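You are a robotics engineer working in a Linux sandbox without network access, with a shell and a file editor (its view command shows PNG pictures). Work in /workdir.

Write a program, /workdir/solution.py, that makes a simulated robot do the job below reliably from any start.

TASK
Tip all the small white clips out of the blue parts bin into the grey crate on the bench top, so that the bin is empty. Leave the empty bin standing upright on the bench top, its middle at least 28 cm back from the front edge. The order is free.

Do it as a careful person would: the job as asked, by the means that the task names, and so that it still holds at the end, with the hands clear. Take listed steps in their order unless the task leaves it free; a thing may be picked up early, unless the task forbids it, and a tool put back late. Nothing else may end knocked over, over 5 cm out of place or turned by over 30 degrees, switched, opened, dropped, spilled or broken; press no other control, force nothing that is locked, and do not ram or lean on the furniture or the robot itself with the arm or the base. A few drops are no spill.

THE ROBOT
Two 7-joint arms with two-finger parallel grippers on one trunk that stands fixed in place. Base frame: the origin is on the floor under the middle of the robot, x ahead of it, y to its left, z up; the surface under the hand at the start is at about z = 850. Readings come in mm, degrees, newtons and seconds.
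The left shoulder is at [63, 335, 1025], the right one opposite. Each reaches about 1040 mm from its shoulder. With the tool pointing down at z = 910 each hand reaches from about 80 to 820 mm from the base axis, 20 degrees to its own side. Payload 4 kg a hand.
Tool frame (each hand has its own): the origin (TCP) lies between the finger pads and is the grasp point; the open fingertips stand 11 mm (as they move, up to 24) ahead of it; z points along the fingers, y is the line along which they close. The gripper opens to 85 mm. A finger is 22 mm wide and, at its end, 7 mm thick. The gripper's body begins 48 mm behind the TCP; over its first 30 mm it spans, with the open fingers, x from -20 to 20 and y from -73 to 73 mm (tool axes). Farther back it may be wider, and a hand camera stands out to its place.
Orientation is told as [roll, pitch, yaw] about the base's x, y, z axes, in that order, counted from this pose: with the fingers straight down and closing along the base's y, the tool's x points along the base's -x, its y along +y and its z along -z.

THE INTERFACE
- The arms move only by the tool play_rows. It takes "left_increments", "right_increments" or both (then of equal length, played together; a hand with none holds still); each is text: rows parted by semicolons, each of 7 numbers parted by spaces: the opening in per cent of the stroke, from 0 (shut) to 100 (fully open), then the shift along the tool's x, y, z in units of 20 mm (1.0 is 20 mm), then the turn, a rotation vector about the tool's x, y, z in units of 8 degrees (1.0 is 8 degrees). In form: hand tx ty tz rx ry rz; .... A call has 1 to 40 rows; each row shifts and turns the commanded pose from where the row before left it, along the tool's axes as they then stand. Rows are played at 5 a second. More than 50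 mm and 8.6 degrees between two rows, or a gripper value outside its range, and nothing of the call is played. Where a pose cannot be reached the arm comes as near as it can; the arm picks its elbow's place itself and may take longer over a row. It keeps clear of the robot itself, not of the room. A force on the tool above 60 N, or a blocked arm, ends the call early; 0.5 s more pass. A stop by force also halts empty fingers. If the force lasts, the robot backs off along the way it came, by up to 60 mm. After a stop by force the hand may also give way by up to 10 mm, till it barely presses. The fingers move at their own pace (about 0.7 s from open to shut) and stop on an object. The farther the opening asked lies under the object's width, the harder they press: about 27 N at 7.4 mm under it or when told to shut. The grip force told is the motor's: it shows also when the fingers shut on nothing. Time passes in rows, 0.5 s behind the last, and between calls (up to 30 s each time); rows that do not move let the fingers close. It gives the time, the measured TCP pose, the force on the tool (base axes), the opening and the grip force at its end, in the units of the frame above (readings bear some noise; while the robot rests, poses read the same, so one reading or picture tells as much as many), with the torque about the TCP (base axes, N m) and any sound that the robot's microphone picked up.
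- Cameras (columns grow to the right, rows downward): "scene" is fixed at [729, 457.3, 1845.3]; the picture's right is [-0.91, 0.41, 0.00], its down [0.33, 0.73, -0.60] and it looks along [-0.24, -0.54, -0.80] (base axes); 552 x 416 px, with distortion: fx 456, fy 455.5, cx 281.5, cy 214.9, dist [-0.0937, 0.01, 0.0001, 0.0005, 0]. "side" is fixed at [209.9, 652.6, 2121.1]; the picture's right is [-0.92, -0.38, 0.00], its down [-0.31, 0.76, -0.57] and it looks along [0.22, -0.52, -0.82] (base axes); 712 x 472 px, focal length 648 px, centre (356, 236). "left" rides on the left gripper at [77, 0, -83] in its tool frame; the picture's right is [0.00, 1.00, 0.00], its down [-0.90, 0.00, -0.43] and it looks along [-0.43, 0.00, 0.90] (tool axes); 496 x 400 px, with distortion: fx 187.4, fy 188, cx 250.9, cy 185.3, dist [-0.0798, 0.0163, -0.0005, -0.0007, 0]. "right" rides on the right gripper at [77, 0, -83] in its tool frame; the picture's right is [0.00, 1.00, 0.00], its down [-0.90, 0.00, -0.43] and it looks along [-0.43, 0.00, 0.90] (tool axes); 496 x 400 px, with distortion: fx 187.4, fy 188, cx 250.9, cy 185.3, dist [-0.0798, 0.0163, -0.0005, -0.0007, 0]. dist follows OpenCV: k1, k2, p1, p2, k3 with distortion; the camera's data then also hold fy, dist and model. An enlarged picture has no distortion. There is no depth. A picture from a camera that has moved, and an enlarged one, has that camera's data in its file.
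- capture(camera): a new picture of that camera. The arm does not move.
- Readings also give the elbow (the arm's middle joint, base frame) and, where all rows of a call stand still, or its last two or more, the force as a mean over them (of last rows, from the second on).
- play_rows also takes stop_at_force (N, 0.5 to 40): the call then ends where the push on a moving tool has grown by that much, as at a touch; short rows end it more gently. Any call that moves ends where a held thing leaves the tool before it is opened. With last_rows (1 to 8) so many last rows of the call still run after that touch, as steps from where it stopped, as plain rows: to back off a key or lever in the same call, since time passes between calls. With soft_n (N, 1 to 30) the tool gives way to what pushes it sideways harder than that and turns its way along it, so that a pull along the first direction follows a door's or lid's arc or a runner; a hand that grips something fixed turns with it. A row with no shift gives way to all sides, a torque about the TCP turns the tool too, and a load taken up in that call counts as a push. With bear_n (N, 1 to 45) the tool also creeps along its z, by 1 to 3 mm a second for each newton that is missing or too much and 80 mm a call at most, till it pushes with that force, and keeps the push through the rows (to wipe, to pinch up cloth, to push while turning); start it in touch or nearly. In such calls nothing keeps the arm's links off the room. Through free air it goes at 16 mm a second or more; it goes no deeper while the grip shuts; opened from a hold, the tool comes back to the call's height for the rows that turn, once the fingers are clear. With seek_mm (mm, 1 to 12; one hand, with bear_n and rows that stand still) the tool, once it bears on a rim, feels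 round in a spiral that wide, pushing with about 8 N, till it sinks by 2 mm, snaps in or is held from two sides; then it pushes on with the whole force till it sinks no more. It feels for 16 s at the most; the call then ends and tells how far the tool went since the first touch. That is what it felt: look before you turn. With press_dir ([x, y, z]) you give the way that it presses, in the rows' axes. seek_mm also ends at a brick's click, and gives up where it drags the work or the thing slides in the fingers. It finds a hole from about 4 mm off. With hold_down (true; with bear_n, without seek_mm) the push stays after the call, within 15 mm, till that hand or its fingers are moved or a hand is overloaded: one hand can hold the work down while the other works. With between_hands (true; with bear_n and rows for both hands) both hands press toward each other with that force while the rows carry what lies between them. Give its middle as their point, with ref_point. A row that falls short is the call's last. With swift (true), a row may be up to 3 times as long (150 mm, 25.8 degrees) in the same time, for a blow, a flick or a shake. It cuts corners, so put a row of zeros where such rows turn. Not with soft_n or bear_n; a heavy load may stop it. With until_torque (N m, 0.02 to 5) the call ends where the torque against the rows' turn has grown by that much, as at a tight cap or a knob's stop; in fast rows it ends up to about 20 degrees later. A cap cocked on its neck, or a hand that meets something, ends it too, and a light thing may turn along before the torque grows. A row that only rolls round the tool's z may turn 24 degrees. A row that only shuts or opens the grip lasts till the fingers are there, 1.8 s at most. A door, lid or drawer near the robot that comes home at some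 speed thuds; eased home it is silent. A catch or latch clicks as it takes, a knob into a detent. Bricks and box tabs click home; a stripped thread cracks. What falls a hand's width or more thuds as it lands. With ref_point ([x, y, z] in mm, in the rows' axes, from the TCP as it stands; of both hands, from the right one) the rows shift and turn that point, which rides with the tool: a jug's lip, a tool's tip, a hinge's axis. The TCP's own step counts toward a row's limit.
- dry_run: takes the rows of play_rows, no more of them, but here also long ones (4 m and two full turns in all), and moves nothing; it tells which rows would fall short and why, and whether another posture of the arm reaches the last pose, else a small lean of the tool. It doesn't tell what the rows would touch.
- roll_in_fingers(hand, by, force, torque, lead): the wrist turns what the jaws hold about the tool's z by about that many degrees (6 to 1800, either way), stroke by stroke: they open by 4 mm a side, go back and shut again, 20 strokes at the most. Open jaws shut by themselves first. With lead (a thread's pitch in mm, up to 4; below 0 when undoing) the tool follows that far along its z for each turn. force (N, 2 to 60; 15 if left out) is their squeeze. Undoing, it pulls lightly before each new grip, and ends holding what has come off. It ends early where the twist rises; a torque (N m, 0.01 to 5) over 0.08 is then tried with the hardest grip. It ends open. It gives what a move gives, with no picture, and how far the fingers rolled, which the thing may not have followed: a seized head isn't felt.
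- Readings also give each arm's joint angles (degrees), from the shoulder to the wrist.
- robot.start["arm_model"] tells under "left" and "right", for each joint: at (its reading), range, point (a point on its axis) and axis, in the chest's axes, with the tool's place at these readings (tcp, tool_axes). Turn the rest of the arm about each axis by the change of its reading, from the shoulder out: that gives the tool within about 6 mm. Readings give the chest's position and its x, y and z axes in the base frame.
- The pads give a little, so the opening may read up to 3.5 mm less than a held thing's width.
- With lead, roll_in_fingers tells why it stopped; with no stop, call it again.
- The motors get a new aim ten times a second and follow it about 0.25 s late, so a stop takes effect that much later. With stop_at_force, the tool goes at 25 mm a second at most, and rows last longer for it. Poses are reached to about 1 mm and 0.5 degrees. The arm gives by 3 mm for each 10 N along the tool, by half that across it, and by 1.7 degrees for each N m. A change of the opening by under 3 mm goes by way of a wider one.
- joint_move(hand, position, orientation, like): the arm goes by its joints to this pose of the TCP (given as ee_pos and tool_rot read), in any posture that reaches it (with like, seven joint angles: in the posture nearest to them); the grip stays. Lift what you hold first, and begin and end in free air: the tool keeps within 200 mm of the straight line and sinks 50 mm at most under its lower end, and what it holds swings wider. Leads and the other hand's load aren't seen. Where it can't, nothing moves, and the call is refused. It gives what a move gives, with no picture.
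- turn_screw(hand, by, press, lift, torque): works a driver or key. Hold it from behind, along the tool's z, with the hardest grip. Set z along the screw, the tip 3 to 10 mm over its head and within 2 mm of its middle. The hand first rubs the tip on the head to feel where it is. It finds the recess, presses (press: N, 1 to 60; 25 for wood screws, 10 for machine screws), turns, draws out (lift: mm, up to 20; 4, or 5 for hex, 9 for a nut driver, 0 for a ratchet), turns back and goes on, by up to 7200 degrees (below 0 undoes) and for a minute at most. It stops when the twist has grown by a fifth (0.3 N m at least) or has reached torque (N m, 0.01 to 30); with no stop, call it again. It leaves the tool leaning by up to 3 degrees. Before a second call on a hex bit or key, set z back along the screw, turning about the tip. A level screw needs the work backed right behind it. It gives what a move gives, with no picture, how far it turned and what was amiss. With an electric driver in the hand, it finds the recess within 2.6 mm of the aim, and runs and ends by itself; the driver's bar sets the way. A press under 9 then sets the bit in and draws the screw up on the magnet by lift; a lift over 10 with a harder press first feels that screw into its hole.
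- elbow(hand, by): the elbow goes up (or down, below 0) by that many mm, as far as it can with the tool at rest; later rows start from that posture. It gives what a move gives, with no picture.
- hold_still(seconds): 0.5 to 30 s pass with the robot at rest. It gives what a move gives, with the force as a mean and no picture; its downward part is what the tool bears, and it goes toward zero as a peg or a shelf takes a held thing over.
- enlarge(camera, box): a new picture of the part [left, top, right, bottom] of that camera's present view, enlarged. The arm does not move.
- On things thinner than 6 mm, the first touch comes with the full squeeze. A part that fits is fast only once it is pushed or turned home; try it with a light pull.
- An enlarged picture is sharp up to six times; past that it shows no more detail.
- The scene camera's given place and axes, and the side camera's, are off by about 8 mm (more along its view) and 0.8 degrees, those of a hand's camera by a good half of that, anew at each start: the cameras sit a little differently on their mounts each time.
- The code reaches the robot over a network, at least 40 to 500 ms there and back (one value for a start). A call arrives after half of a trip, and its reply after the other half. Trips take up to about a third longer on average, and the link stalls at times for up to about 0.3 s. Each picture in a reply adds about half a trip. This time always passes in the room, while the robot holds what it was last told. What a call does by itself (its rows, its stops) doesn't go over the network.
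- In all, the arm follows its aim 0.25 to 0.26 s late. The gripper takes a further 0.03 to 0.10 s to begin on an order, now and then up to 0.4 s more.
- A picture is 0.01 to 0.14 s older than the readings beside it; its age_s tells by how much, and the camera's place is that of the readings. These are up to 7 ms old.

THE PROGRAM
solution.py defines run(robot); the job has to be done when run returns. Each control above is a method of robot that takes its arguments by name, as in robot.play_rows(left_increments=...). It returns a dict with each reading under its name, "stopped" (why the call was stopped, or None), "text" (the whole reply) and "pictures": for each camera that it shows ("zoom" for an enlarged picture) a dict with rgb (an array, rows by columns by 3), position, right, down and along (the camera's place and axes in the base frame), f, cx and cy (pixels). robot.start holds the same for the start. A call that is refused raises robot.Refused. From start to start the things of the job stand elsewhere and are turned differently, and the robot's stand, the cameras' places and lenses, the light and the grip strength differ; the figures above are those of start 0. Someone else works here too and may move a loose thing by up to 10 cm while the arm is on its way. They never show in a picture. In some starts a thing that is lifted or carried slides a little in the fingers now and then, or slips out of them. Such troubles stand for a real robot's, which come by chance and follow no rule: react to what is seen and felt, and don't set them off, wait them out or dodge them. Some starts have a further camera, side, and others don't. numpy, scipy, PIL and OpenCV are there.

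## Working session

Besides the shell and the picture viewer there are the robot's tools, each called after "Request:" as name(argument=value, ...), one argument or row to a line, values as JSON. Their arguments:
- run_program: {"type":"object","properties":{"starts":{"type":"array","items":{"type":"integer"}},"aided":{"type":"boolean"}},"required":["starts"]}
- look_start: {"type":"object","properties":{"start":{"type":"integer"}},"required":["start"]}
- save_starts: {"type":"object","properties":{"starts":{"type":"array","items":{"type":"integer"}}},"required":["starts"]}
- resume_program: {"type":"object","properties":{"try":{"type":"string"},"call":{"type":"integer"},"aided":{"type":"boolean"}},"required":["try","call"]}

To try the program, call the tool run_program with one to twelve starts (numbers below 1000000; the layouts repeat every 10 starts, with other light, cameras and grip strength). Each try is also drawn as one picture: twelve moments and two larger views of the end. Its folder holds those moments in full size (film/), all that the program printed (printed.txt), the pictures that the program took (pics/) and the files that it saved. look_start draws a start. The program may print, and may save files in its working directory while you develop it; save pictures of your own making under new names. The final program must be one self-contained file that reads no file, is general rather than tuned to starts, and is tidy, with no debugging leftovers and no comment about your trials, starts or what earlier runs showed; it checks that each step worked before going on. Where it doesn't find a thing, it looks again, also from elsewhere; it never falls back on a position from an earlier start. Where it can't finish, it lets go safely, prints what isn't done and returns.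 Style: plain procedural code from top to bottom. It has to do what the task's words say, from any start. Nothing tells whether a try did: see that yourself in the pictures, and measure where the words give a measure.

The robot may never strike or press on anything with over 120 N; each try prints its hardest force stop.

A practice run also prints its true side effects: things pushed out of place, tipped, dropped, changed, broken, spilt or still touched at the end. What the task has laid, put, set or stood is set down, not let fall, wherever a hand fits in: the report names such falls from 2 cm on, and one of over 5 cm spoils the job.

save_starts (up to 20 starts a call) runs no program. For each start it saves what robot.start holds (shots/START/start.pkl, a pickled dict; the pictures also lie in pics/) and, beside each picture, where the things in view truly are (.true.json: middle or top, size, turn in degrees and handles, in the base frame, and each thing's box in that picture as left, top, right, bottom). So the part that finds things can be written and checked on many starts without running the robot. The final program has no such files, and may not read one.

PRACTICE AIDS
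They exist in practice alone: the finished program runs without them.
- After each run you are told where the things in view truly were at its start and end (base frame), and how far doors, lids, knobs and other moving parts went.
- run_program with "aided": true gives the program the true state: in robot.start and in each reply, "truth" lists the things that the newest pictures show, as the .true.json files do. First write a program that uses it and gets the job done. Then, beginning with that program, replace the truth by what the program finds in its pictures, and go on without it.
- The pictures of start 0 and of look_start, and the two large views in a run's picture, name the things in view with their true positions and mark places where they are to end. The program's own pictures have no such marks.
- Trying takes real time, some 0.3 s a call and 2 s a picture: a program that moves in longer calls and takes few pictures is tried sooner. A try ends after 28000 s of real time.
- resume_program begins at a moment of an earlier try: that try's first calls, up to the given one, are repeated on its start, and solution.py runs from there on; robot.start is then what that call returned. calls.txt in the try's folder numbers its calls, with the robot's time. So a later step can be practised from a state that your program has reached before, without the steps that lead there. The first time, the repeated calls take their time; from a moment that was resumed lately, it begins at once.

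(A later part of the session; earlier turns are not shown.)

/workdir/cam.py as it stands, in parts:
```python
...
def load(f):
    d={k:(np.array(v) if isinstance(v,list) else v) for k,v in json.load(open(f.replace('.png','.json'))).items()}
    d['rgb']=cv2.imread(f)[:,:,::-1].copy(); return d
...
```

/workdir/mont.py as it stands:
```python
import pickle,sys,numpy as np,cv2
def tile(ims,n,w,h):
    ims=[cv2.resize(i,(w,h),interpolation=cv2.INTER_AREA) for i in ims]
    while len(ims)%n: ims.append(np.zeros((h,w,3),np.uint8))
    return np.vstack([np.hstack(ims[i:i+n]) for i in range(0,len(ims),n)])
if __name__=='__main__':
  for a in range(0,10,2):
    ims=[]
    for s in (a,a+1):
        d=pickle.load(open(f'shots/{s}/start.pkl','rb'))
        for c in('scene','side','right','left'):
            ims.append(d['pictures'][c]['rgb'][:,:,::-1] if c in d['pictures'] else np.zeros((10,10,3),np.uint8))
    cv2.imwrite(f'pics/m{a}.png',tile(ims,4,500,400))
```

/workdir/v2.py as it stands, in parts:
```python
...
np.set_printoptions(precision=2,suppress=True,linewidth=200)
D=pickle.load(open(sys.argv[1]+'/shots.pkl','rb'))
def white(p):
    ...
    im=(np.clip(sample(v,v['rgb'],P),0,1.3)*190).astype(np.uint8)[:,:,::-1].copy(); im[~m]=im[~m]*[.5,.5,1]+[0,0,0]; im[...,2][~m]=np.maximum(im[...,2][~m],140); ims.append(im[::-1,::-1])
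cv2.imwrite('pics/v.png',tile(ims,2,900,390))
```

Request:
run_program(
  starts=[1,2,3,4,5,6,7,8,9],
  aided=true,
)

```text
start 1: the program ran to its end; ended at 160 s after 65 calls; force stops 0; side effects: none; picture: runs/007_start1/film.png
truly, at the start (base frame, mm): clips bin middle [589.0, 259.0, 912.0], turned 79.0 degrees; grey crate middle [654.0, -187.0, 910.0], turned 82.0 degrees; white trim clip middle [675.0, 180.0, 861.0], turned 48.0 degrees; white trim clip middle [668.0, 215.0, 861.0], turned -134.0 degrees; white trim clip middle [638.0, 187.0, 861.0], turned -37.0 degrees; white trim clip middle [635.0, 226.0, 861.0], turned 73.0 degrees; white trim clip middle [657.0, 195.0, 861.0], turned -170.0 degrees; white trim clip middle [677.0, 258.0, 861.0], turned 178.0 degrees; white trim clip middle [609.0, 208.0, 861.0], turned -156.0 degrees; white trim clip middle [642.0, 252.0, 861.0], turned -112.0 degrees; white trim clip middle [661.0, 233.0, 861.0], turned -34.0 degrees; checking bench top [770.0, 70.0, 850.0], turned -90.0 degrees
truly, at the end (base frame, mm): clips bin middle [633.0, 236.0, 912.0], turned 80.0 degrees; grey crate middle [654.0, -187.0, 910.0], turned 82.0 degrees; white trim clip middle [575.0, -304.0, 861.0], turned -94.0 degrees; white trim clip middle [761.0, -112.0, 861.0], turned -68.0 degrees; white trim clip middle [772.0, -201.0, 861.0], turned 79.0 degrees; white trim clip middle [739.0, -238.0, 861.0], turned 70.0 degrees; white trim clip middle [771.0, -123.0, 861.0], turned 84.0 degrees; white trim clip middle [677.0, -135.0, 861.0], turned -6.0 degrees; white trim clip middle [630.0, -89.0, 861.0], turned -154.0 degrees; white trim clip middle [626.0, -183.0, 861.0], turned 112.0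 degrees; white trim clip middle [561.0, -127.0, 861.0], turned -136.0 degrees; checking bench top [770.0, 70.0, 850.0], turned -90.0 degrees
Done: the bin is empty and stands 335 mm from the front edge.

start 2: the program ran to its end; ended at 119 s after 64 calls; force stops 0; side effects: none; picture: runs/007_start2/film.png
truly, at the start (base frame, mm): clips bin middle [650.0, 209.0, 912.0], turned 111.0 degrees; grey crate middle [625.0, -182.0, 910.0], turned 130.0 degrees; white trim clip middle [765.0, 186.0, 861.0], turned 80.0 degrees; white trim clip middle [740.0, 212.0, 861.0], turned -103.0 degrees; white trim clip middle [730.0, 173.0, 861.0], turned -5.0 degrees; white trim clip middle [706.0, 205.0, 861.0], turned 104.0 degrees; white trim clip middle [741.0, 190.0, 861.0], turned -139.0 degrees; white trim clip middle [725.0, 254.0, 861.0], turned -151.0 degrees; white trim clip middle [694.0, 175.0, 861.0], turned -124.0 degrees; white trim clip middle [699.0, 231.0, 861.0], turned -81.0 degrees; white trim clip middle [725.0, 224.0, 861.0], turned -2.0 degrees; checking bench top [770.0, 70.0, 850.0], turned -90.0 degrees
truly, at the end (base frame, mm): clips bin middle [637.0, 212.0, 912.0], turned 112.0 degrees; grey crate middle [625.0, -182.0, 910.0], turned 130.0 degrees; white trim clip middle [626.0, 4.0, 861.0], turned 98.0 degrees; white trim clip middle [670.0, -226.0, 861.0], turned 139.0 degrees; white trim clip middle [638.0, -255.0, 865.0], turned 72.0 degrees; white trim clip middle [573.0, -11.0, 861.0], turned 49.0 degrees; white trim clip middle [701.0, -167.0, 865.0], turned 15.0 degrees; white trim clip middle [635.0, -50.0, 861.0], turned -30.0 degrees; white trim clip middle [554.0, -217.0, 861.0], turned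 110.0 degrees; checking bench top [770.0, 70.0, 850.0], turned -90.0 degrees
Done: the bin is empty and stands 343 mm from the front edge.

start 3: the program ran to its end; ended at 118 s after 56 calls; force stops 0; side effects: none; picture: runs/007_start3/film.png
truly, at the start (base frame, mm): clips bin middle [589.0, 166.0, 912.0], turned 105.0 degrees; grey crate middle [582.0, -233.0, 910.0], turned 10.0 degrees; white trim clip middle [701.0, 132.0, 861.0], turned 74.0 degrees; white trim clip middle [679.0, 161.0, 861.0], turned -108.0 degrees; white trim clip middle [665.0, 123.0, 861.0], turned -11.0 degrees; white trim clip middle [645.0, 157.0, 861.0], turned 98.0 degrees; white trim clip middle [678.0, 138.0, 861.0], turned -144.0 degrees; white trim clip middle [668.0, 204.0, 861.0], turned -156.0 degrees; white trim clip middle [629.0, 128.0, 861.0], turned -130.0 degrees; white trim clip middle [640.0, 183.0, 861.0], turned -86.0 degrees; white trim clip middle [665.0, 174.0, 861.0], turned -8.0 degrees; checking bench top [770.0, 70.0, 850.0], turned -90.0 degrees
truly, at the end (base frame, mm): clips bin middle [643.0, 266.0, 912.0], turned 106.0 degrees; grey crate middle [582.0, -233.0, 910.0], turned 10.0 degrees; white trim clip middle [607.0, -172.0, 865.0], turned 109.0 degrees; white trim clip middle [543.0, -218.0, 861.0], turned 97.0 degrees; white trim clip middle [672.0, -177.0, 861.0], turned 12.0 degrees; white trim clip middle [708.0, -222.0, 861.0], turned 29.0 degrees; white trim clip middle [742.0, -195.0, 861.0], turned -1.0 degrees; white trim clip middle [609.0, -230.0, 861.0], turned -95.0 degrees; white trim clip middle [681.0, -95.0, 861.0], turned 83.0 degrees; white trim clip middle [677.0, -111.0, 861.0],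 turned -153.0 degrees; white trim clip middle [691.0, -198.0, 861.0], turned 167.0 degrees; checking bench top [770.0, 70.0, 850.0], turned -90.0 degrees
Done: the bin is empty and stands 346 mm from the front edge.

start 4: the program ran to its end; ended at 119 s after 65 calls; force stops 0; side effects: none; picture: runs/007_start4/film.png
truly, at the start (base frame, mm): clips bin middle [665.0, 194.0, 912.0], turned 90.0 degrees; grey crate middle [611.0, -146.0, 910.0], turned -109.0 degrees; white trim clip middle [764.0, 132.0, 861.0], turned 59.0 degrees; white trim clip middle [750.0, 165.0, 861.0], turned -124.0 degrees; white trim clip middle [727.0, 132.0, 861.0], turned -26.0 degrees; white trim clip middle [716.0, 170.0, 861.0], turned 83.0 degrees; white trim clip middle [744.0, 144.0, 861.0], turned -160.0 degrees; white trim clip middle [752.0, 209.0, 861.0], turned -172.0 degrees; white trim clip middle [694.0, 147.0, 861.0], turned -145.0 degrees; white trim clip middle [718.0, 197.0, 861.0], turned -102.0 degrees; white trim clip middle [740.0, 181.0, 861.0], turned -23.0 degrees; checking bench top [770.0, 20.0, 850.0], turned -90.0 degrees
truly, at the end (base frame, mm): clips bin middle [662.0, 216.0, 912.0], turned 91.0 degrees; grey crate middle [611.0, -146.0, 910.0], turned -109.0 degrees; white trim clip middle [690.0, -158.0, 865.0], turned -180.0 degrees; white trim clip middle [659.0, 8.0, 861.0], turned -78.0 degrees; white trim clip middle [676.0, -19.0, 861.0], turned -127.0 degrees; white trim clip middle [616.0, -33.0, 861.0], turned -128.0 degrees; white trim clip middle [619.0, -204.0, 861.0], turned 114.0 degrees; white trim clip middle [618.0, -109.0, 861.0], turned -165.0 degrees; white trim clip middle [616.0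, -60.0, 861.0], turned 140.0 degrees; white trim clip middle [535.0, -119.0, 865.0], turned 131.0 degrees; white trim clip middle [616.0, -129.0, 861.0], turned 170.0 degrees; checking bench top [770.0, 20.0, 850.0], turned -90.0 degrees
truly, parts that move: bench scale tare button slides from 0 (shut) to 2 (open) mm: -0 at the start, -0 to -0 on the way, -0 at the end
Done: the bin is empty and stands 368 mm from the front edge.

start 5: the program ran to its end; ended at 126 s after 65 calls; force stops 0; side effects: none; picture: runs/007_start5/film.png
truly, at the start (base frame, mm): clips bin middle [554.0, 171.0, 912.0], turned -65.0 degrees; grey crate middle [569.0, -229.0, 910.0], turned 99.0 degrees; white trim clip middle [438.0, 186.0, 861.0], turned -97.0 degrees; white trim clip middle [464.0, 162.0, 861.0], turned 81.0 degrees; white trim clip middle [472.0, 201.0, 861.0], turned 178.0 degrees; white trim clip middle [498.0, 171.0, 861.0], turned -72.0 degrees; white trim clip middle [462.0, 184.0, 861.0], turned 45.0 degrees; white trim clip middle [482.0, 121.0, 861.0], turned 33.0 degrees; white trim clip middle [508.0, 201.0, 861.0], turned 59.0 degrees; white trim clip middle [507.0, 146.0, 861.0], turned 103.0 degrees; white trim clip middle [480.0, 151.0, 861.0], turned -179.0 degrees; checking bench top [770.0, 20.0, 850.0], turned -90.0 degrees
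truly, at the end (base frame, mm): clips bin middle [646.0, 251.0, 912.0], turned -41.0 degrees; grey crate middle [569.0, -229.0, 910.0], turned 99.0 degrees; white trim clip middle [439.0, -127.0, 865.0], turned -43.0 degrees; white trim clip middle [473.0, -283.0, 861.0], turned -7.0 degrees; white trim clip middle [565.0, -174.0, 861.0], turned -6.0 degrees; white trim clip middle [638.0, -298.0, 865.0], turned 120.0 degrees; white trim clip middle [673.0, -241.0, 861.0], turned 75.0 degrees; white trim clip middle [499.0, -342.0, 861.0], turned -53.0 degrees; white trim clip middle [569.0, -194.0, 861.0], turned 157.0 degrees; white trim clip middle [568.0, -330.0, 865.0], turned 166.0 degrees; white trim clip middle [496.0, -364.0, 861.0], turned 126.0 degrees; checking bench top [770.0, 20.0, 850.0], turned -90.0 degrees
Done: the bin is empty and stands 350 mm from the front edge.

start 6: the program ran to its end; ended at 673 s after 434 calls; force stops 0; side effects: none; picture: runs/007_start6/film.png
truly, at the start (base frame, mm): clips bin middle [564.0, 142.0, 912.0], turned -83.0 degrees; grey crate middle [650.0, -230.0, 910.0], turned -90.0 degrees; white trim clip middle [458.0, 191.0, 861.0], turned -114.0 degrees; white trim clip middle [476.0, 160.0, 861.0], turned 64.0 degrees; white trim clip middle [495.0, 195.0, 861.0], turned 161.0 degrees; white trim clip middle [510.0, 159.0, 861.0], turned -90.0 degrees; white trim clip middle [480.0, 182.0, 861.0], turned 28.0 degrees; white trim clip middle [480.0, 116.0, 861.0], turned 16.0 degrees; white trim clip middle [529.0, 185.0, 861.0], turned 42.0 degrees; white trim clip middle [512.0, 132.0, 861.0], turned 85.0 degrees; white trim clip middle [488.0, 145.0, 861.0], turned 164.0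 degrees; checking bench top [720.0, 20.0, 850.0], turned -90.0 degrees
truly, at the end (base frame, mm): clips bin middle [606.0, 161.0, 912.0], turned -57.0 degrees; grey crate middle [650.0, -230.0, 910.0], turned -90.0 degrees; white trim clip middle [770.0, -232.0, 861.0], turned -43.0 degrees; white trim clip middle [593.0, -234.0, 861.0], turned 63.0 degrees; white trim clip middle [538.0, -211.0, 861.0], turned -116.0 degrees; white trim clip middle [599.0, -210.0, 861.0], turned 107.0 degrees; white trim clip middle [579.0, -248.0, 861.0], turned 128.0 degrees; white trim clip middle [623.0, -379.0, 861.0], turned 15.0 degrees; white trim clip middle [735.0, -226.0, 861.0], turned 43.0 degrees; white trim clip middle [627.0, -224.0, 861.0], turned 46.0 degrees; white trim clip middle [676.0, -244.0, 861.0], turned 11.0 degrees; checking bench top [720.0, 20.0, 850.0], turned -90.0 degrees
The bin did not come to stand as planned.
The bin was missed, or left the fingers.
The bin was missed, or left the fingers.
Not done: the bin is not seen to be empty.

start 7: the program ran to its end; ended at 110 s after 56 calls; force stops 0; side effects: none; picture: runs/007_start7/film.png
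truly, at the start (base frame, mm): clips bin middle [495.0, 234.0, 912.0], turned -114.0 degrees; grey crate middle [584.0, -145.0, 910.0], turned 47.0 degrees; white trim clip middle [429.0, 330.0, 861.0], turned -145.0 degrees; white trim clip middle [428.0, 295.0, 861.0], turned 33.0 degrees; white trim clip middle [463.0, 315.0, 861.0], turned 130.0 degrees; white trim clip middle [458.0, 276.0, 861.0], turned -121.0 degrees; white trim clip middle [443.0, 311.0, 861.0], turned -3.0 degrees; white trim clip middle [410.0, 255.0, 861.0], turned -15.0 degrees; white trim clip middle [487.0, 288.0, 861.0], turned 11.0 degrees; white trim clip middle [445.0, 253.0, 861.0], turned 55.0 degrees; white trim clip middle [431.0, 275.0, 861.0], turned 133.0 degrees; checking bench top [720.0, 120.0, 850.0], turned -90.0 degrees
truly, at the end (base frame, mm): clips bin middle [593.0, 431.0, 912.0], turned -90.0 degrees; grey crate middle [584.0, -145.0, 910.0], turned 47.0 degrees; white trim clip middle [567.0, -287.0, 861.0], turned -33.0 degrees; white trim clip middle [700.0, -172.0, 865.0], turned -44.0 degrees; white trim clip middle [605.0, -17.0, 861.0], turned 113.0 degrees; white trim clip middle [611.0, -48.0, 861.0], turned -137.0 degrees; white trim clip middle [686.0, -47.0, 861.0], turned -60.0 degrees; white trim clip middle [591.0, -47.0, 861.0], turned -162.0 degrees; white trim clip middle [597.0, 44.0, 861.0], turned -161.0 degrees; white trim clip middle [635.0, 47.0, 861.0], turned -78.0 degrees; white trim clip middle [519.0, -33.0, 861.0], turned 87.0 degrees; checking bench top [720.0, 120.0, 850.0], turned -90.0 degrees
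Done: the bin is empty and stands 352 mm from the front edge.

start 8: the program ran to its end; ended at 155 s after 83 calls; force stops 0; side effects: none; picture: runs/007_start8/film.png
truly, at the start (base frame, mm): clips bin middle [623.0, 297.0, 912.0], turned -124.0 degrees; grey crate middle [701.0, -79.0, 910.0], turned 78.0 degrees; white trim clip middle [576.0, 404.0, 861.0], turned -155.0 degrees; white trim clip middle [569.0, 369.0, 861.0], turned 22.0 degrees; white trim clip middle [607.0, 382.0, 861.0], turned 120.0 degrees; white trim clip middle [594.0, 345.0, 861.0], turned -131.0 degrees; white trim clip middle [586.0, 383.0, 861.0], turned -14.0 degrees; white trim clip middle [543.0, 333.0, 861.0], turned -26.0 degrees; white trim clip middle [625.0, 352.0, 861.0], turned 1.0 degrees; white trim clip middle [577.0, 324.0, 861.0], turned 44.0 degrees; white trim clip middle [568.0, 349.0, 861.0], turned 123.0 degrees; checking bench top [820.0, 70.0, 850.0], turned -90.0 degrees
truly, at the end (base frame, mm): clips bin middle [695.0, 327.0, 912.0], turned -140.0 degrees; grey crate middle [701.0, -80.0, 910.0], turned 78.0 degrees; white trim clip middle [722.0, -73.0, 865.0], turned -28.0 degrees; white trim clip middle [689.0, 98.0, 861.0], turned 150.0 degrees; white trim clip middle [625.0, -94.0, 861.0], turned -4.0 degrees; white trim clip middle [688.0, 62.0, 865.0], turned -133.0 degrees; white trim clip middle [622.0, 84.0, 861.0], turned -151.0 degrees; white trim clip middle [619.0, -68.0, 865.0], turned 148.0 degrees; checking bench top [820.0, 70.0, 850.0], turned -90.0 degrees
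The bin was missed, or left the fingers.
The bin did not come to stand as planned.
Done: the bin is empty and stands 340 mm from the front edge.

start 9: the program ran to its end; ended at 274 s after 155 calls; force stops 0; side effects: none; picture: runs/007_start9/film.png
truly, at the start (base frame, mm): clips bin middle [668.0, 66.0, 912.0], turned 67.0 degrees; grey crate middle [528.0, -262.0, 910.0], turned -7.0 degrees; white trim clip middle [735.0, -30.0, 861.0], turned 36.0 degrees; white trim clip middle [735.0, 6.0, 861.0], turned -147.0 degrees; white trim clip middle [701.0, -15.0, 861.0], turned -49.0 degrees; white trim clip middle [706.0, 24.0, 861.0], turned 60.0 degrees; white trim clip middle [721.0, -11.0, 861.0], turned 177.0 degrees; white trim clip middle [754.0, 46.0, 861.0], turned 165.0 degrees; white trim clip middle [676.0, 11.0, 861.0], turned -168.0 degrees; white trim clip middle [718.0, 48.0, 861.0], turned -125.0 degrees; white trim clip middle [733.0, 25.0, 861.0], turned -46.0 degrees; checking bench top [720.0, 70.0, 850.0], turned -90.0 degrees
truly, at the end (base frame, mm): clips bin middle [639.0, 102.0, 912.0], turned 72.0 degrees; grey crate middle [528.0, -262.0, 910.0], turned -7.0 degrees; white trim clip middle [366.0, -252.0, 865.0], turned -45.0 degrees; white trim clip middle [459.0, -325.0, 861.0], turned -116.0 degrees; white trim clip middle [464.0, -357.0, 865.0], turned 23.0 degrees; white trim clip middle [678.0, -387.0, 861.0], turned 135.0 degrees; white trim clip middle [509.0, -267.0, 861.0], turned 132.0 degrees; white trim clip middle [448.0, -311.0, 865.0], turned -113.0 degrees; white trim clip middle [375.0, -361.0, 861.0], turned -101.0 degrees; white trim clip middle [535.0, -349.0, 861.0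], turned 54.0 degrees; white trim clip middle [413.0, -325.0, 861.0], turned -115.0 degrees; checking bench top [720.0, 70.0, 850.0], turned -90.0 degrees
The bin was missed, or left the fingers.
Done: the bin is empty and stands 394 mm from the front edge.
```

```bash
cd /workdir && cat > tr.sh <<'E'
sed -e 's/np.float64//g; s/array//g; s/ q \[[^]]*\]//; s/  */ /g; s/\.0\b//g; s/stopped in row/STOP row/; s/(left hand): //' $1/trace.txt | grep -v '^ watch\|^> watch\|^ find_things\|^dry every' | cut -c1-${2:-200}
E
bash tr.sh runs/007_start6 | head -48; echo ......; bash tr.sh runs/007_start6 | grep -n 'shows_clips\|set_down\|pick_up\|pour' | grep -v '>' | tr '\n' ' '
```

```text
> find_things
 find_bin ('err', ([6., 4.]), (2))
 find_crate ('err', ([ 1., 12.]), (0))
joint_move 16.7 tcp [ 356. 122. 1231.] w 85.2 Fz -0.2 ('bin', [564, 142, 912], -83, 0, 'rel', [[-208, 20, 319], [-94, 5, 316]]) 
 stand_aside True
 choose_grip (([-116., 0., 110.]), ([ 0., 64., -77.]), ([-35., 55., -70., 51., 14., 83., 68.]))
joint_move 24.1 tcp [ 669. 266. 1083.] w 85.2 Fz 0.4 ('bin', [564, 142, 912], -83, 0, 'rel', [[-29, 123, 200], [-30, 238, 195]]) 
 find_bin ('err', ([ 3., -10.]), (-2.5))
> pick_up
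play_rows 27.5 tcp [ 679. 191. 1021.] w 47.1 Fz -0.1 ('bin', [564, 142, 912], -83, 0, 'rel', [[-39, 119, 109], [-33, 234, 111]]) 
play_rows 32.5 tcp [682. 141. 960.] w 47.1 Fz -0.2 ('bin', [564, 142, 912], -83, 0, 'rel', [[-39, 117, 30], [-32, 232, 31]]) 
play_rows 35 tcp [681. 140. 960.] w 3.2 Fz -0.4 ('bin', [565, 148, 912], -86, 0, 'rel', [[-45, 115, 27], [-45, 229, 26]]) 
play_rows 37.8 tcp [683. 140. 985.] w 3.2 Fz -3 ('bin', [569, 147, 930], -86, 3, 'rel', [[-46, 114, 31], [-47, 229, 31]]) 
play_rows 40.8 tcp [ 683. 139. 1112.] w 3.2 Fz -3.7 ('bin', [568, 145, 1056], -85, 3, 'rel', [[-47, 114, 33], [-48, 229, 36]]) 
 pick_up True
> pour
 find_crate ('err', ([ 1., -18.]), (0))
play_rows 53.1 tcp [ 693. -150. 1264.] w 2.9 Fz -3.8 ('bin', [689, -136, 1136], -63, 66, 'rel', [[-48, 114, 37], [-48, 229, 38]]) 
 find_crate ('err', ([ 1., -15.]), (0))
play_rows 60.7 tcp [ 553. -349. 1135.] w 3.2 Fz -4.2 ('bin', [622, -258, 1074], -49, 125, 'rel', [[-48, 115, 35], [-47, 229, 35]]) thud, thud, thud, thud 
 shows_clips True
play_rows 65.2 tcp [ 552. -350. 1119.] w 3.2 Fz -5.3 ('bin', [619, -260, 1057], -48, 126, 'rel', [[-45, 115, 33], [-44, 230, 33]]) 
play_rows 76.7 tcp [ 683. 138. 1110.] w 3.2 Fz -3.3 ('bin', [569, 141, 1054], -85, 6, 'rel', [[-45, 114, 35], [-46, 229, 36]]) 
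 pour False
> pour
 find_crate ('err', ([ 4., -18.]), (0))
play_rows 89.1 tcp [ 693. -150. 1265.] w 2.9 Fz -4.1 ('bin', [695, -138, 1134], -68, 66, 'rel', [[-48, 115, 43], [-47, 229, 43]]) 
 find_crate ('err', ([ 4., -15.]), (0))
play_rows 97 tcp [ 558. -350. 1133.] w 3.1 Fz -2.7 ('bin', [633, -258, 1077], -52, 126, 'rel', [[-50, 115, 42], [-49, 230, 42]]) 
 shows_clips True
play_rows 101.5 tcp [ 554. -351. 1123.] w 3.1 Fz -4.1 ('bin', [628, -257, 1067], -52, 126, 'rel', [[-50, 116, 42], [-50, 230, 42]]) 
 shows_clips True
play_rows 106 tcp [ 554. -351. 1114.] w 3.1 Fz -5.3 ('bin', [629, -257, 1058], -52, 126, 'rel', [[-49, 115, 42], [-49, 230, 42]]) 
play_rows 116.8 tcp [ 686. 136. 1112.] w 3.1 Fz -2.4 ('bin', [573, 136, 1039], -86, 11, 'rel', [[-52, 114, 49], [-53, 228, 50]]) 
 pour False
> pour
 find_crate ('err', ([ 4., -18.]), (0))
play_rows 129.4 tcp [ 692. -151. 1263.] w 2.7 Fz -2.5 ('bin', [702, -135, 1128], -70, 67, 'rel', [[-53, 115, 51], [-53, 229, 50]]) 
 find_crate ('err', ([ 4., -15.]), (0))
play_rows 137.1 tcp [ 556. -349. 1135.] w 3.2 Fz -3.5 ('bin', [633, -256, 1080], -54, 125, 'rel', [[-50, 115, 44], [-49, 230, 44]]) 
 shows_clips True
play_rows 142.1 tcp [ 553. -352. 1101.] w 3.2 Fz -4.3 ('bin', [622, -264, 1040], -51, 126, 'rel', [[-42, 116, 35], [-41, 230, 33]]) STOP row 12 the arm was blocked; the commanded pose is now the measu
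play_rows 153.2 tcp [ 686. 136. 1111.] w 3.2 Fz -2.6 ('bin', [572, 138, 1060], -85, 7, 'rel', [[-40, 114, 30], [-40, 229, 32]]) 
 pour False
 find_crate ('err', ([ 4., -18.]), (0))
> set_down
play_rows 162.1 tcp [691. 184. 996.] w 3.2 Fz -3.2 ('bin', [586, 138, 948], -60, 7, 'rel', [[-40, 114, 30], [-41, 228, 31]]) 
play_rows 166.5 tcp [693. 184. 965.] w 2.6 Fz -1.6 ('bin', [587, 137, 920], -60, 6, 'rel', [[-39, 114, 29], [-39, 229, 30]]) STOP row 13 the force on the tool changed by as much as was asked; the comm
......
15: pick_up True 21: shows_clips True 24: pour False 30: shows_clips True 32: shows_clips True 35: pour False 41: shows_clips True 44: pour False 53: set_down True 70: pick_up True 73: pour False 76: pour False 79: pour False 88: set_down True 105: pick_up True 108: pour False 111: pour False 114: pour False 123: set_down True 140: pick_up True 143: pour False 146: pour False 149: pour False 158: set_down False 175: pick_up True 181: shows_clips True 185: pour False 188: pour False 191: pour False 200: set_down True 220: pick_up False 236: pick_up True 239: pour False 242: pour False 245: pour False 254: set_down True 274: pick_up False 
```

```bash
cd /workdir && bash tr.sh runs/007_start8 | head -60; for s in 1 2 3 4 5 7 9; do echo -n "$s: "; grep -h 'shows_clips\|  set_down\|  pick_up\|  pour' runs/007_start$s/trace.txt | tr -s ' \n' ' '; echo; done
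```

```text
> find_things
 find_bin ('err', ([ 9., 10.]), (-1))
 find_crate ('err', ([-0., 4.]), (-3))
joint_move 16.5 tcp [ 305. 220. 1231.] w 85.3 Fz -0.4 ('bin', [623, 297, 912], -124, 0, 'rel', [[-318, 77, 319], [-223, 141, 316]]) 
 stand_aside True
 choose_grip (([ 0., 74., 89.]), ([ -0., 0., -100.]), ([ 3., 33., -13., 53., 7., 95., 22.]))
joint_move 26.7 tcp [ 590. 246. 1099.] w 85.3 Fz 0.5 ('bin', [623, 297, 912], -124, 0, 'rel', [[-1, -60, 187], [-116, -58, 184]]) 
 find_bin ('err', ([-2., 3.]), (0))
> pick_up
play_rows 30.1 tcp [ 579. 241. 1019.] w 47.2 Fz 1 ('bin', [623, 297, 912], -124, 0, 'rel', [[5, -71, 107], [-109, -71, 104]]) 
play_rows 35.1 tcp [581. 237. 938.] w 47.2 Fz -0.2 ('bin', [623, 297, 912], -124, 0, 'rel', [[1, -73, 26], [-113, -73, 23]]) 
play_rows 37.7 tcp [579. 239. 939.] w 2.7 Fz -1.4 ('bin', [623, 297, 913], -124, 0, 'rel', [[4, -72, 27], [-110, -72, 24]]) 
play_rows 40.4 tcp [579. 240. 965.] w 3.1 Fz 0.3 ('bin', [622, 298, 913], -124, 0, 'rel', [[3, -72, 52], [-111, -72, 50]]) 
play_rows 43.3 tcp [ 581. 242. 1089.] w 0.2 Fz -0.3 ('bin', [598, 266, 912], -116, 0, 'rel', [[0, -32, 176], [-113, -17, 174]]) 
play_rows 46.9 tcp [ 581. 242. 1088.] w 46.9 Fz -0.3 ('bin', [598, 266, 912], -116, 0, 'rel', [[1, -33, 176], [-112, -18, 174]]) 
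play_rows 49 tcp [ 578. 239. 1100.] w 46.9 Fz -0.6 ('bin', [598, 266, 912], -116, 0, 'rel', [[2, -33, 188], [-111, -18, 185]]) 
play_rows 51.5 tcp [ 580. 239. 1098.] w 85.3 Fz -0.2 ('bin', [598, 266, 912], -116, 0, 'rel', [[-1, -32, 186], [-114, -18, 183]]) 
 pick_up False
joint_move 60.4 tcp [ 305. 220. 1231.] w 85.3 Fz 0.1 ('bin', [598, 266, 912], -116, 0, 'rel', [[-292, 46, 320], [-190, 97, 316]]) 
> find_things
 find_bin ('err', ([1., 5.]), (-2))
 find_crate ('err', ([-4., 1.]), (-0.5))
joint_move 64 tcp [ 305. 220. 1231.] w 85.3 Fz -0.2 ('bin', [598, 266, 912], -116, 0, 'rel', [[-292, 46, 320], [-190, 97, 316]]) 
 stand_aside True
 choose_grip (([ 0., 74., 89.]), ([ -0., 0., -100.]), ([ 4., 30., -18., 57., 9., 93., 8.]))
joint_move 75.2 tcp [ 565. 206. 1099.] w 85.3 Fz 0.1 ('bin', [598, 266, 912], -116, 0, 'rel', [[2, -68, 187], [-112, -65, 184]]) 
 find_bin ('err', ([-4., 2.]), (0))
> pick_up
play_rows 78.6 tcp [ 561. 203. 1020.] w 47.1 Fz 0.6 ('bin', [598, 266, 912], -116, 0, 'rel', [[6, -73, 108], [-108, -74, 105]]) 
play_rows 83.7 tcp [563. 200. 939.] w 47.1 Fz -0.5 ('bin', [598, 266, 912], -116, 0, 'rel', [[3, -75, 27], [-111, -76, 24]]) 
play_rows 86.2 tcp [561. 201. 938.] w 3 Fz 0.7 ('bin', [597, 264, 913], -116, 0, 'rel', [[5, -72, 25], [-110, -73, 23]]) 
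play_rows 88.9 tcp [562. 202. 964.] w 3 Fz -3.7 ('bin', [598, 264, 936], -116, 2, 'rel', [[5, -72, 28], [-109, -72, 25]]) 
play_rows 92.2 tcp [ 562. 201. 1089.] w 3 Fz -4.3 ('bin', [598, 263, 1061], -116, 2, 'rel', [[5, -72, 27], [-110, -72, 25]]) 
 pick_up True
> pour
 find_crate ('err', ([-4., -2.]), (-0.5))
play_rows 103.8 tcp [ 673. -96. 1212.] w 3.3 Fz -2.8 ('bin', [727, -100, 1154], -152, 65, 'rel', [[3, -72, 34], [-111, -71, 28]]) 
 find_crate ('err', ([-4., -2.]), (-0.5))
play_rows 111.5 tcp [ 691. 2. 1152.] w 3.3 Fz -3.5 ('bin', [744, -52, 1131], 150, 124, 'rel', [[3, -71, 33], [-111, -72, 27]]) thud, thud, thud, thud 
 shows_clips False
play_rows 121.5 tcp [ 561. 202. 1091.] w 3.1 Fz -4.4 ('bin', [592, 266, 1050], -116, 6, 'rel', [[-1, -72, 40], [-115, -72, 25]]) 
 pour True
 find_crate ('err', ([-4., -2.]), (-0.5))
> set_down
play_rows 129.5 tcp [639. 282. 976.] w 3.1 Fz -1.7 ('bin', [694, 328, 926], -141, 7, 'rel', [[-1, -72, 51], [-114, -72, 35]]) 
play_rows 132.1 tcp [638. 281. 973.] w 3.1 Fz -1.6 ('bin', [694, 328, 924], -141, 6, 'rel', [[-1, -72, 50], [-115, -72, 35]]) STOP row 4 the force on the tool changed by as much as was asked; the comm
play_rows 135.9 tcp [638. 282. 961.] w 3 Fz 3.2 ('bin', [696, 327, 913], -141, 0, 'rel', [[1, -73, 49], [-114, -72, 44]]) 
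play_rows 140.6 tcp [637. 282. 959.] w 47.1 Fz 0 ('bin', [695, 327, 912], -140, 0, 'rel', [[1, -73, 48], [-113, -71, 44]]) 
play_rows 143.7 tcp [ 639. 280. 1098.] w 47.1 Fz -0.2 ('bin', [695, 327, 912], -140, 0, 'rel', [[-1, -74, 186], [-115, -72, 183]]) 
play_rows 145.8 tcp [ 638. 280. 1100.] w 85.2 Fz 0 ('bin', [695, 327, 912], -140, 0, 'rel', [[-1, -73, 188], [-116, -71, 185]]) 
 set_down False
 find_bin ('err', ([-3., 3.]), (0))
 shows_clips False
joint_move 154.4 tcp [ 305. 221. 1231.] w 85.2 Fz -0.6 ('bin', [695, 327, 912], -140, 0, 'rel', [[-389, 106, 320], [-317, 194, 316]]) 
> find_things
 find_bin ('err', ([1., 8.]), (1))
 find_crate ('err', ([-4., 1.]), (-0.5))
1:  pick_up True shows_clips True shows_clips True shows_clips True pour True set_down True shows_clips False 
2:  pick_up True shows_clips True shows_clips True shows_clips True pour True set_down True shows_clips False 
3:  pick_up True shows_clips False pour True set_down True shows_clips False 
4:  pick_up True shows_clips True shows_clips True shows_clips True pour True set_down True shows_clips False 
5:  pick_up True shows_clips True shows_clips True shows_clips True pour True set_down True shows_clips False 
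7:  pick_up True shows_clips False pour True set_down True shows_clips False 
9:  pick_up True shows_clips True shows_clips True shows_clips True pour True set_down True shows_clips True pick_up False pick_up True shows_clips True shows_clips True shows_clips True pour True set_down True shows_clips False 
```

```bash
cd /workdir && sed -n '19,24p;60,76p' runs/007_start6/trace.txt | sed -e 's/np.float64//g; s/array//g; s/  */ /g; s/\.0\b//g' | cut -c1-230; echo ....; bash tr.sh runs/007_start6 | grep -B6 -A0 'pick_up False' | grep -v 'w 4[67]\|w 85'; echo ....; bash tr.sh runs/007_start9 | grep -B8 'pick_up False'| grep -v 'w 85'
```

```text
> pour
> watch_crate
 find_crate ('err', ([ 1., -18.]), (0))
 watch_crate 
dry every row is in reach
play_rows 53.1 tcp [ 693. -150. 1264.] q [ 42. 35. -18. 57. 75. 48. 0.] w 2.9 Fz -3.8 ('bin', [689, -136, 1136], -63, 66, 'rel', [[-48, 114, 37], [-48, 229, 38]]) 
play_rows 142.1 tcp [ 553. -352. 1101.] q [ 75. 83. 14. 28. 108. 80. -2.] w 3.2 Fz -4.3 ('bin', [622, -264, 1040], -51, 126, 'rel', [[-42, 116, 35], [-41, 230, 33]]) stopped in row 12 (left hand): the arm was blocked; the commande
play_rows 153.2 tcp [ 686. 136. 1111.] q [-18. 54. -64. 41. 12. 84. 64.] w 3.2 Fz -2.6 ('bin', [572, 138, 1060], -85, 7, 'rel', [[-40, 114, 30], [-40, 229, 32]]) 
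 pour False
> watch_grip
 watch_grip 
> watch_crate
 find_crate ('err', ([ 4., -18.]), (0))
 watch_crate 
> set_down
play_rows 162.1 tcp [691. 184. 996.] q [-31. 49. -58. 77. 11. 45. 49.] w 3.2 Fz -3.2 ('bin', [586, 138, 948], -60, 7, 'rel', [[-40, 114, 30], [-41, 228, 31]]) 
play_rows 166.5 tcp [693. 184. 965.] q [-31. 51. -56. 78. 11. 43. 50.] w 2.6 Fz -1.6 ('bin', [587, 137, 920], -60, 6, 'rel', [[-39, 114, 29], [-39, 229, 30]]) stopped in row 13 (left hand): the force on the tool changed by as much
play_rows 170.3 tcp [695. 182. 962.] q [-30. 51. -56. 78. 12. 43. 49.] w 3.2 Fz 5.1 ('bin', [588, 136, 918], -60, 4, 'rel', [[-39, 115, 28], [-39, 229, 28]]) 
play_rows 174.4 tcp [693. 183. 956.] q [-31. 52. -56. 79. 12. 41. 50.] w 46.4 Fz 0 ('bin', [588, 137, 912], -59, 0, 'rel', [[-38, 114, 28], [-35, 227, 28]]) 
play_rows 177.8 tcp [ 643. 274. 1082.] q [-46. 42. -65. 76. 5. 58. 55.] w 46.4 Fz -0.1 ('bin', [588, 137, 912], -59, 0, 'rel', [[-39, 116, 190], [-36, 230, 188]]) 
play_rows 179.8 tcp [ 642. 272. 1083.] q [-46. 42. -65. 76. 5. 58. 55.] w 85.1 Fz 1 ('bin', [588, 137, 912], -59, 0, 'rel', [[-40, 114, 189], [-37, 228, 188]]) 
 set_down True
 find_bin ('err', ([4., 1.]), (1.5))
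....
play_rows 535 tcp [694. 206. 960.] w 3.2 Fz -0.2 ('bin', [596, 146, 913], -57, 0, 'rel', [[-33, 114, 36], [-33, 229, 35]]) 
play_rows 537.6 tcp [696. 205. 985.] w 2.8 Fz -1.1 ('bin', [600, 145, 917], -57, 2, 'rel', [[-44, 114, 50], [-44, 228, 51]]) 
play_rows 541 tcp [ 695. 207. 1110.] w 0.2 Fz 0 ('bin', [599, 145, 912], -57, 0, 'rel', [[-128, 115, 151], [-126, 229, 148]]) STOP row 6 the held thing left the tool; the commanded pose is now the mea
 pick_up False
--
play_rows 652 tcp [695. 208. 960.] w 3.3 Fz 0 ('bin', [594, 152, 913], -57, 0, 'rel', [[-37, 115, 33], [-36, 229, 33]]) 
play_rows 654.6 tcp [696. 207. 985.] w 3.3 Fz -3.7 ('bin', [597, 153, 932], -57, 3, 'rel', [[-39, 114, 35], [-40, 229, 36]]) 
play_rows 658 tcp [ 694. 208. 1113.] w 0 Fz -0.4 ('bin', [606, 161, 912], -57, 0, 'rel', [[-135, 99, 149], [-133, 214, 147]]) STOP row 6 the held thing left the tool; the commanded pose is now the mea
 pick_up False
....
play_rows 135.6 tcp [ 669. 165. 1022.] w 46.9 Fz 0.6 ('bin', [624, 77, 912], 68, 0, 'rel', [[-78, 98, 79], [12, 98, 151]]) 
play_rows 140.6 tcp [714. 145. 960.] w 46.9 Fz 0.5 ('bin', [628, 79, 912], 68, 0, 'rel', [[-73, 94, 1], [17, 94, 73]]) 
play_rows 143 tcp [714. 145. 960.] w 3 Fz 0.5 ('bin', [637, 98, 913], 68, 0, 'rel', [[-73, 72, 2], [16, 73, 74]]) 
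play_rows 145.7 tcp [716. 146. 985.] w 3 Fz -3.6 ('bin', [640, 101, 933], 68, 3, 'rel', [[-74, 71, 4], [16, 71, 75]]) 
play_rows 148.7 tcp [ 715. 148. 1094.] w 0 Fz 0.9 ('bin', [643, 108, 912], 72, 0, 'rel', [[-156, 64, 107], [-66, 56, 177]]) STOP row 6 the held thing left the tool; the commanded pose is now the measu
play_rows 152.2 tcp [ 714. 148. 1094.] w 46.8 Fz 0 ('bin', [643, 108, 912], 72, 0, 'rel', [[-155, 64, 107], [-66, 56, 178]]) 
play_rows 154.9 tcp [ 619. 184. 1084.] w 46.8 Fz 0.9 ('bin', [643, 108, 912], 72, 0, 'rel', [[-72, 62, 164], [18, 54, 235]]) 
 pick_up False
```

```bash
cd /workdir && cat > v3.py <<'E'
from main import *
import pickle,sys
from mont import tile
ims=[]
for run,want in [a.split(':') for a in sys.argv[1:]]:
    D=pickle.load(open('runs/'+run+'/shots.pkl','rb')); n=0
    for i,s in enumerate(D['shots']):
        if 'left' in s['pics'] and str(s['stage'])==want.split(',')[0]:
            if str(n) in want.split(',')[1:]:
                im=s['pics']['left']['rgb'][:,:,::-1].copy(); cv2.putText(im,'%s %d %s'%(run,i,s['stage']),(5,15),0,0.5,(0,255,255),1); ims.append(im)
            n+=1
cv2.imwrite('pics/v.png',tile(ims,4,496,400))
E
python3 v3.py 007_start9:None,0,1 007_start9:/pour,0 007_start6:/pour,0 007_start6:/watch_grip,0,1 007_start8:/watch_grip,0,1
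```

```text
(no output)
```

View /workdir/pics/v.png

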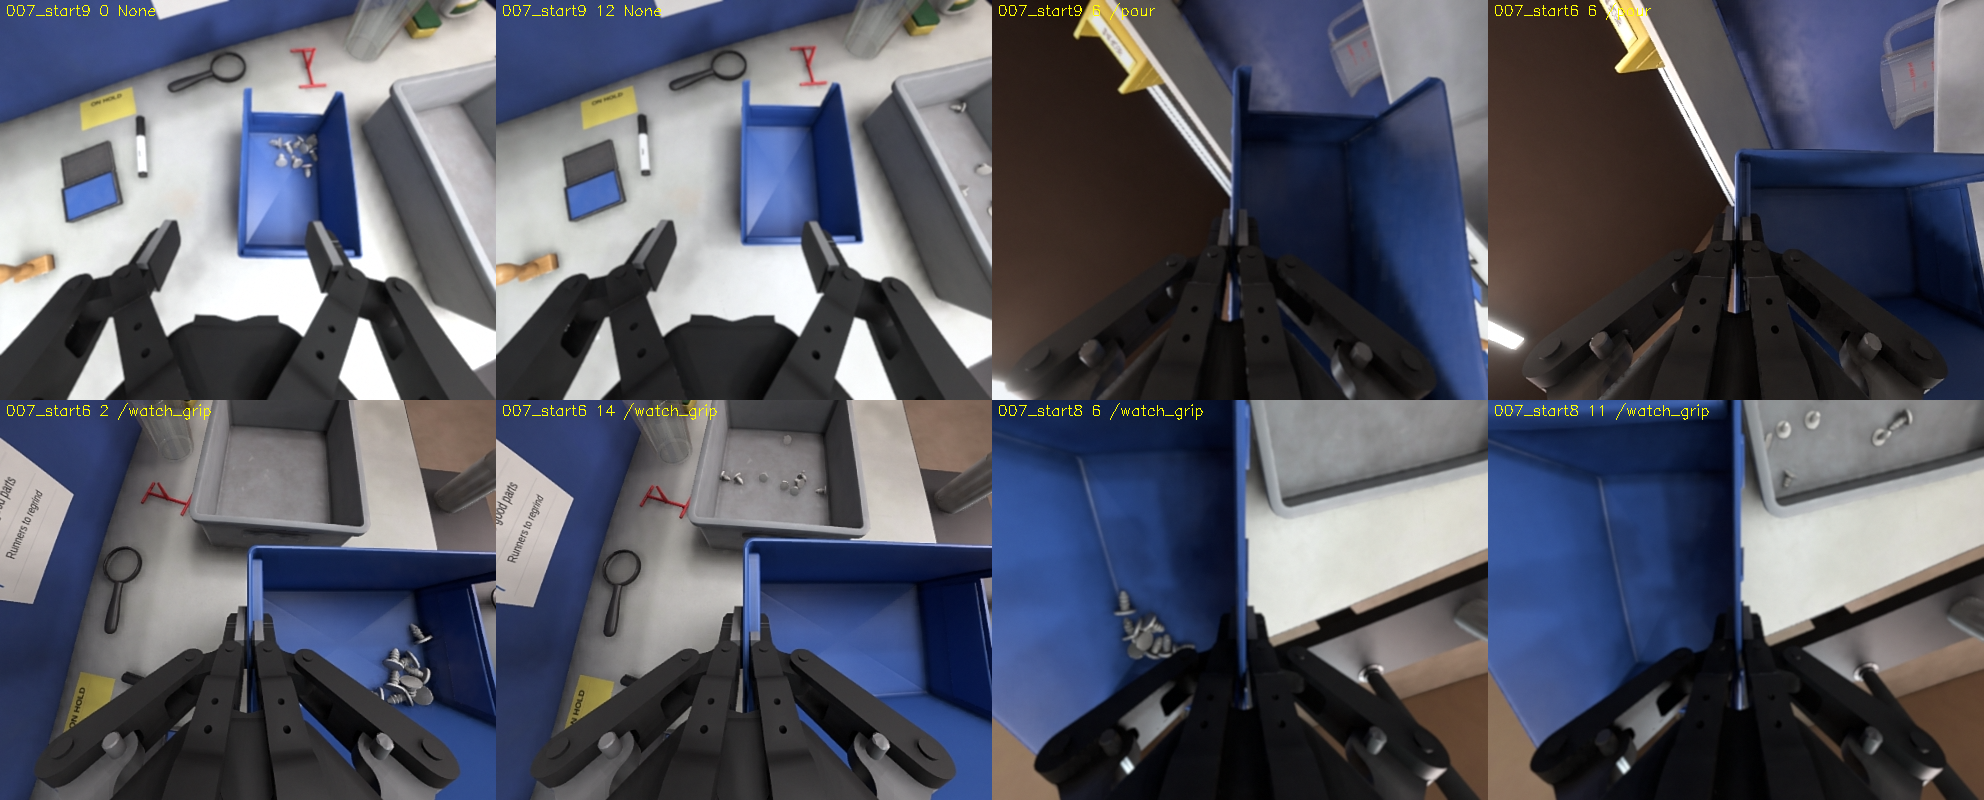

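```bash
cd /workdir && grep -n 'dry\|choose_grip\|pick_up\|  pour' runs/007_start6/trace.txt | sed -e 's/array//g; s/  */ /g' | cut -c1-150 | sed -n '9,24p'; grep -A8 'choose_grip' runs/007_start6/trace.txt | sed -n '11,20p' | sed -e 's/np.float64//g; s/array//g; s/  */ /g; s/\.0\b//g' | cut -c1-150;  echo; bash tr.sh runs/007_start9 | grep -A12 'set_down True' | head -14
```

```text
62: pour False
84: choose_grip (([-116., 0., 110.]), ([ 0., 64., -77.]), ([-47., 45., -68., 72., 9., 62., 55.]))
87:> pick_up
93: pick_up True
100: pour False
105: pour False
110: pour False
132: choose_grip (([-116., 0., 110.]), ([ 0., 64., -77.]), ([-47., 44., -68., 74., 9., 60., 54.]))
135:> pick_up
141: pick_up True
148: pour False
153: pour False
158: pour False
180: choose_grip (([-116., 0., 110.]), ([ 0., 64., -77.]), ([-50., 42., -68., 78., 8., 57., 53.]))
183:> pick_up
189: pick_up True
 choose_grip (([-116., 0., 110.]), ([ 0., 64., -77.]), ([-47., 45., -68., 72., 9., 62., 55.]))
joint_move 197.3 tcp [ 649. 285. 1083.] q [-46. 45. -67. 72. 8. 62. 56.] w 85.1 Fz -0.5 ('bin', [588, 137, 912], -59, 0, 'rel', [[-32, 123, 197], [-27
 find_bin ('err', ([6., 0.]), (1.5))
> pick_up
play_rows 200.7 tcp [ 666. 244. 1020.] q [-41. 45. -62. 81. 10. 47. 50.] w 47.1 Fz -1 ('bin', [588, 137, 912], -59, 0, 'rel', [[-31, 123, 114], [-32, 
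play_rows 205.7 tcp [690. 200. 961.] q [-33. 50. -56. 82. 12. 38. 48.] w 47.1 Fz -0.1 ('bin', [588, 137, 912], -59, 0, 'rel', [[-33, 120, 36], [-34, 2
play_rows 208.3 tcp [692. 199. 960.] q [-33. 51. -57. 82. 12. 39. 48.] w 3 Fz 0.3 ('bin', [594, 138, 913], -58, 0, 'rel', [[-32, 115, 37], [-32, 229, 
play_rows 211 tcp [692. 199. 985.] q [-33. 48. -57. 81. 12. 40. 47.] w 3.4 Fz -3.6 ('bin', [597, 137, 932], -57, 3, 'rel', [[-32, 114, 40], [-34, 229,
play_rows 214 tcp [ 692. 198. 1111.] q [-31. 42. -60. 65. 8. 59. 45.] w 3.4 Fz -3.9 ('bin', [596, 136, 1060], -57, 2, 'rel', [[-32, 115, 40], [-34, 22
--

 set_down True
 find_bin ('err', ([ 7., 10.]), (-1))
 shows_clips True
joint_move 119.5 tcp [ 370. 71. 1230.] w 85.3 Fz 0.4 ('bin', [680, 70, 912], 68, 0, 'rel', [[-309, -0, 320], [-415, -45, 317]]) 
> find_things
 find_bin ('err', ([ 5., -12.]), (1))
 find_crate ('err', ([-3., -4.]), (-1))
joint_move 123 tcp [ 370. 71. 1230.] w 85.3 Fz 0.6 ('bin', [680, 70, 912], 68, 0, 'rel', [[-309, -0, 320], [-415, -44, 317]]) 
 stand_aside True
 choose_grip (([ 0., 74., 110.]), ([ 64., -0., -77.]), ([ 17., 12., 3., 100., -11., 29., 15.]))
joint_move 132.5 tcp [ 615. 164. 1083.] w 85.3 Fz -0.6 ('bin', [680, 70, 912], 68, 0, 'rel', [[-37, 65, 191], [53, 68, 263]]) 
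 find_bin ('err', ([7., 7.]), (0))
> pick_up
--
```

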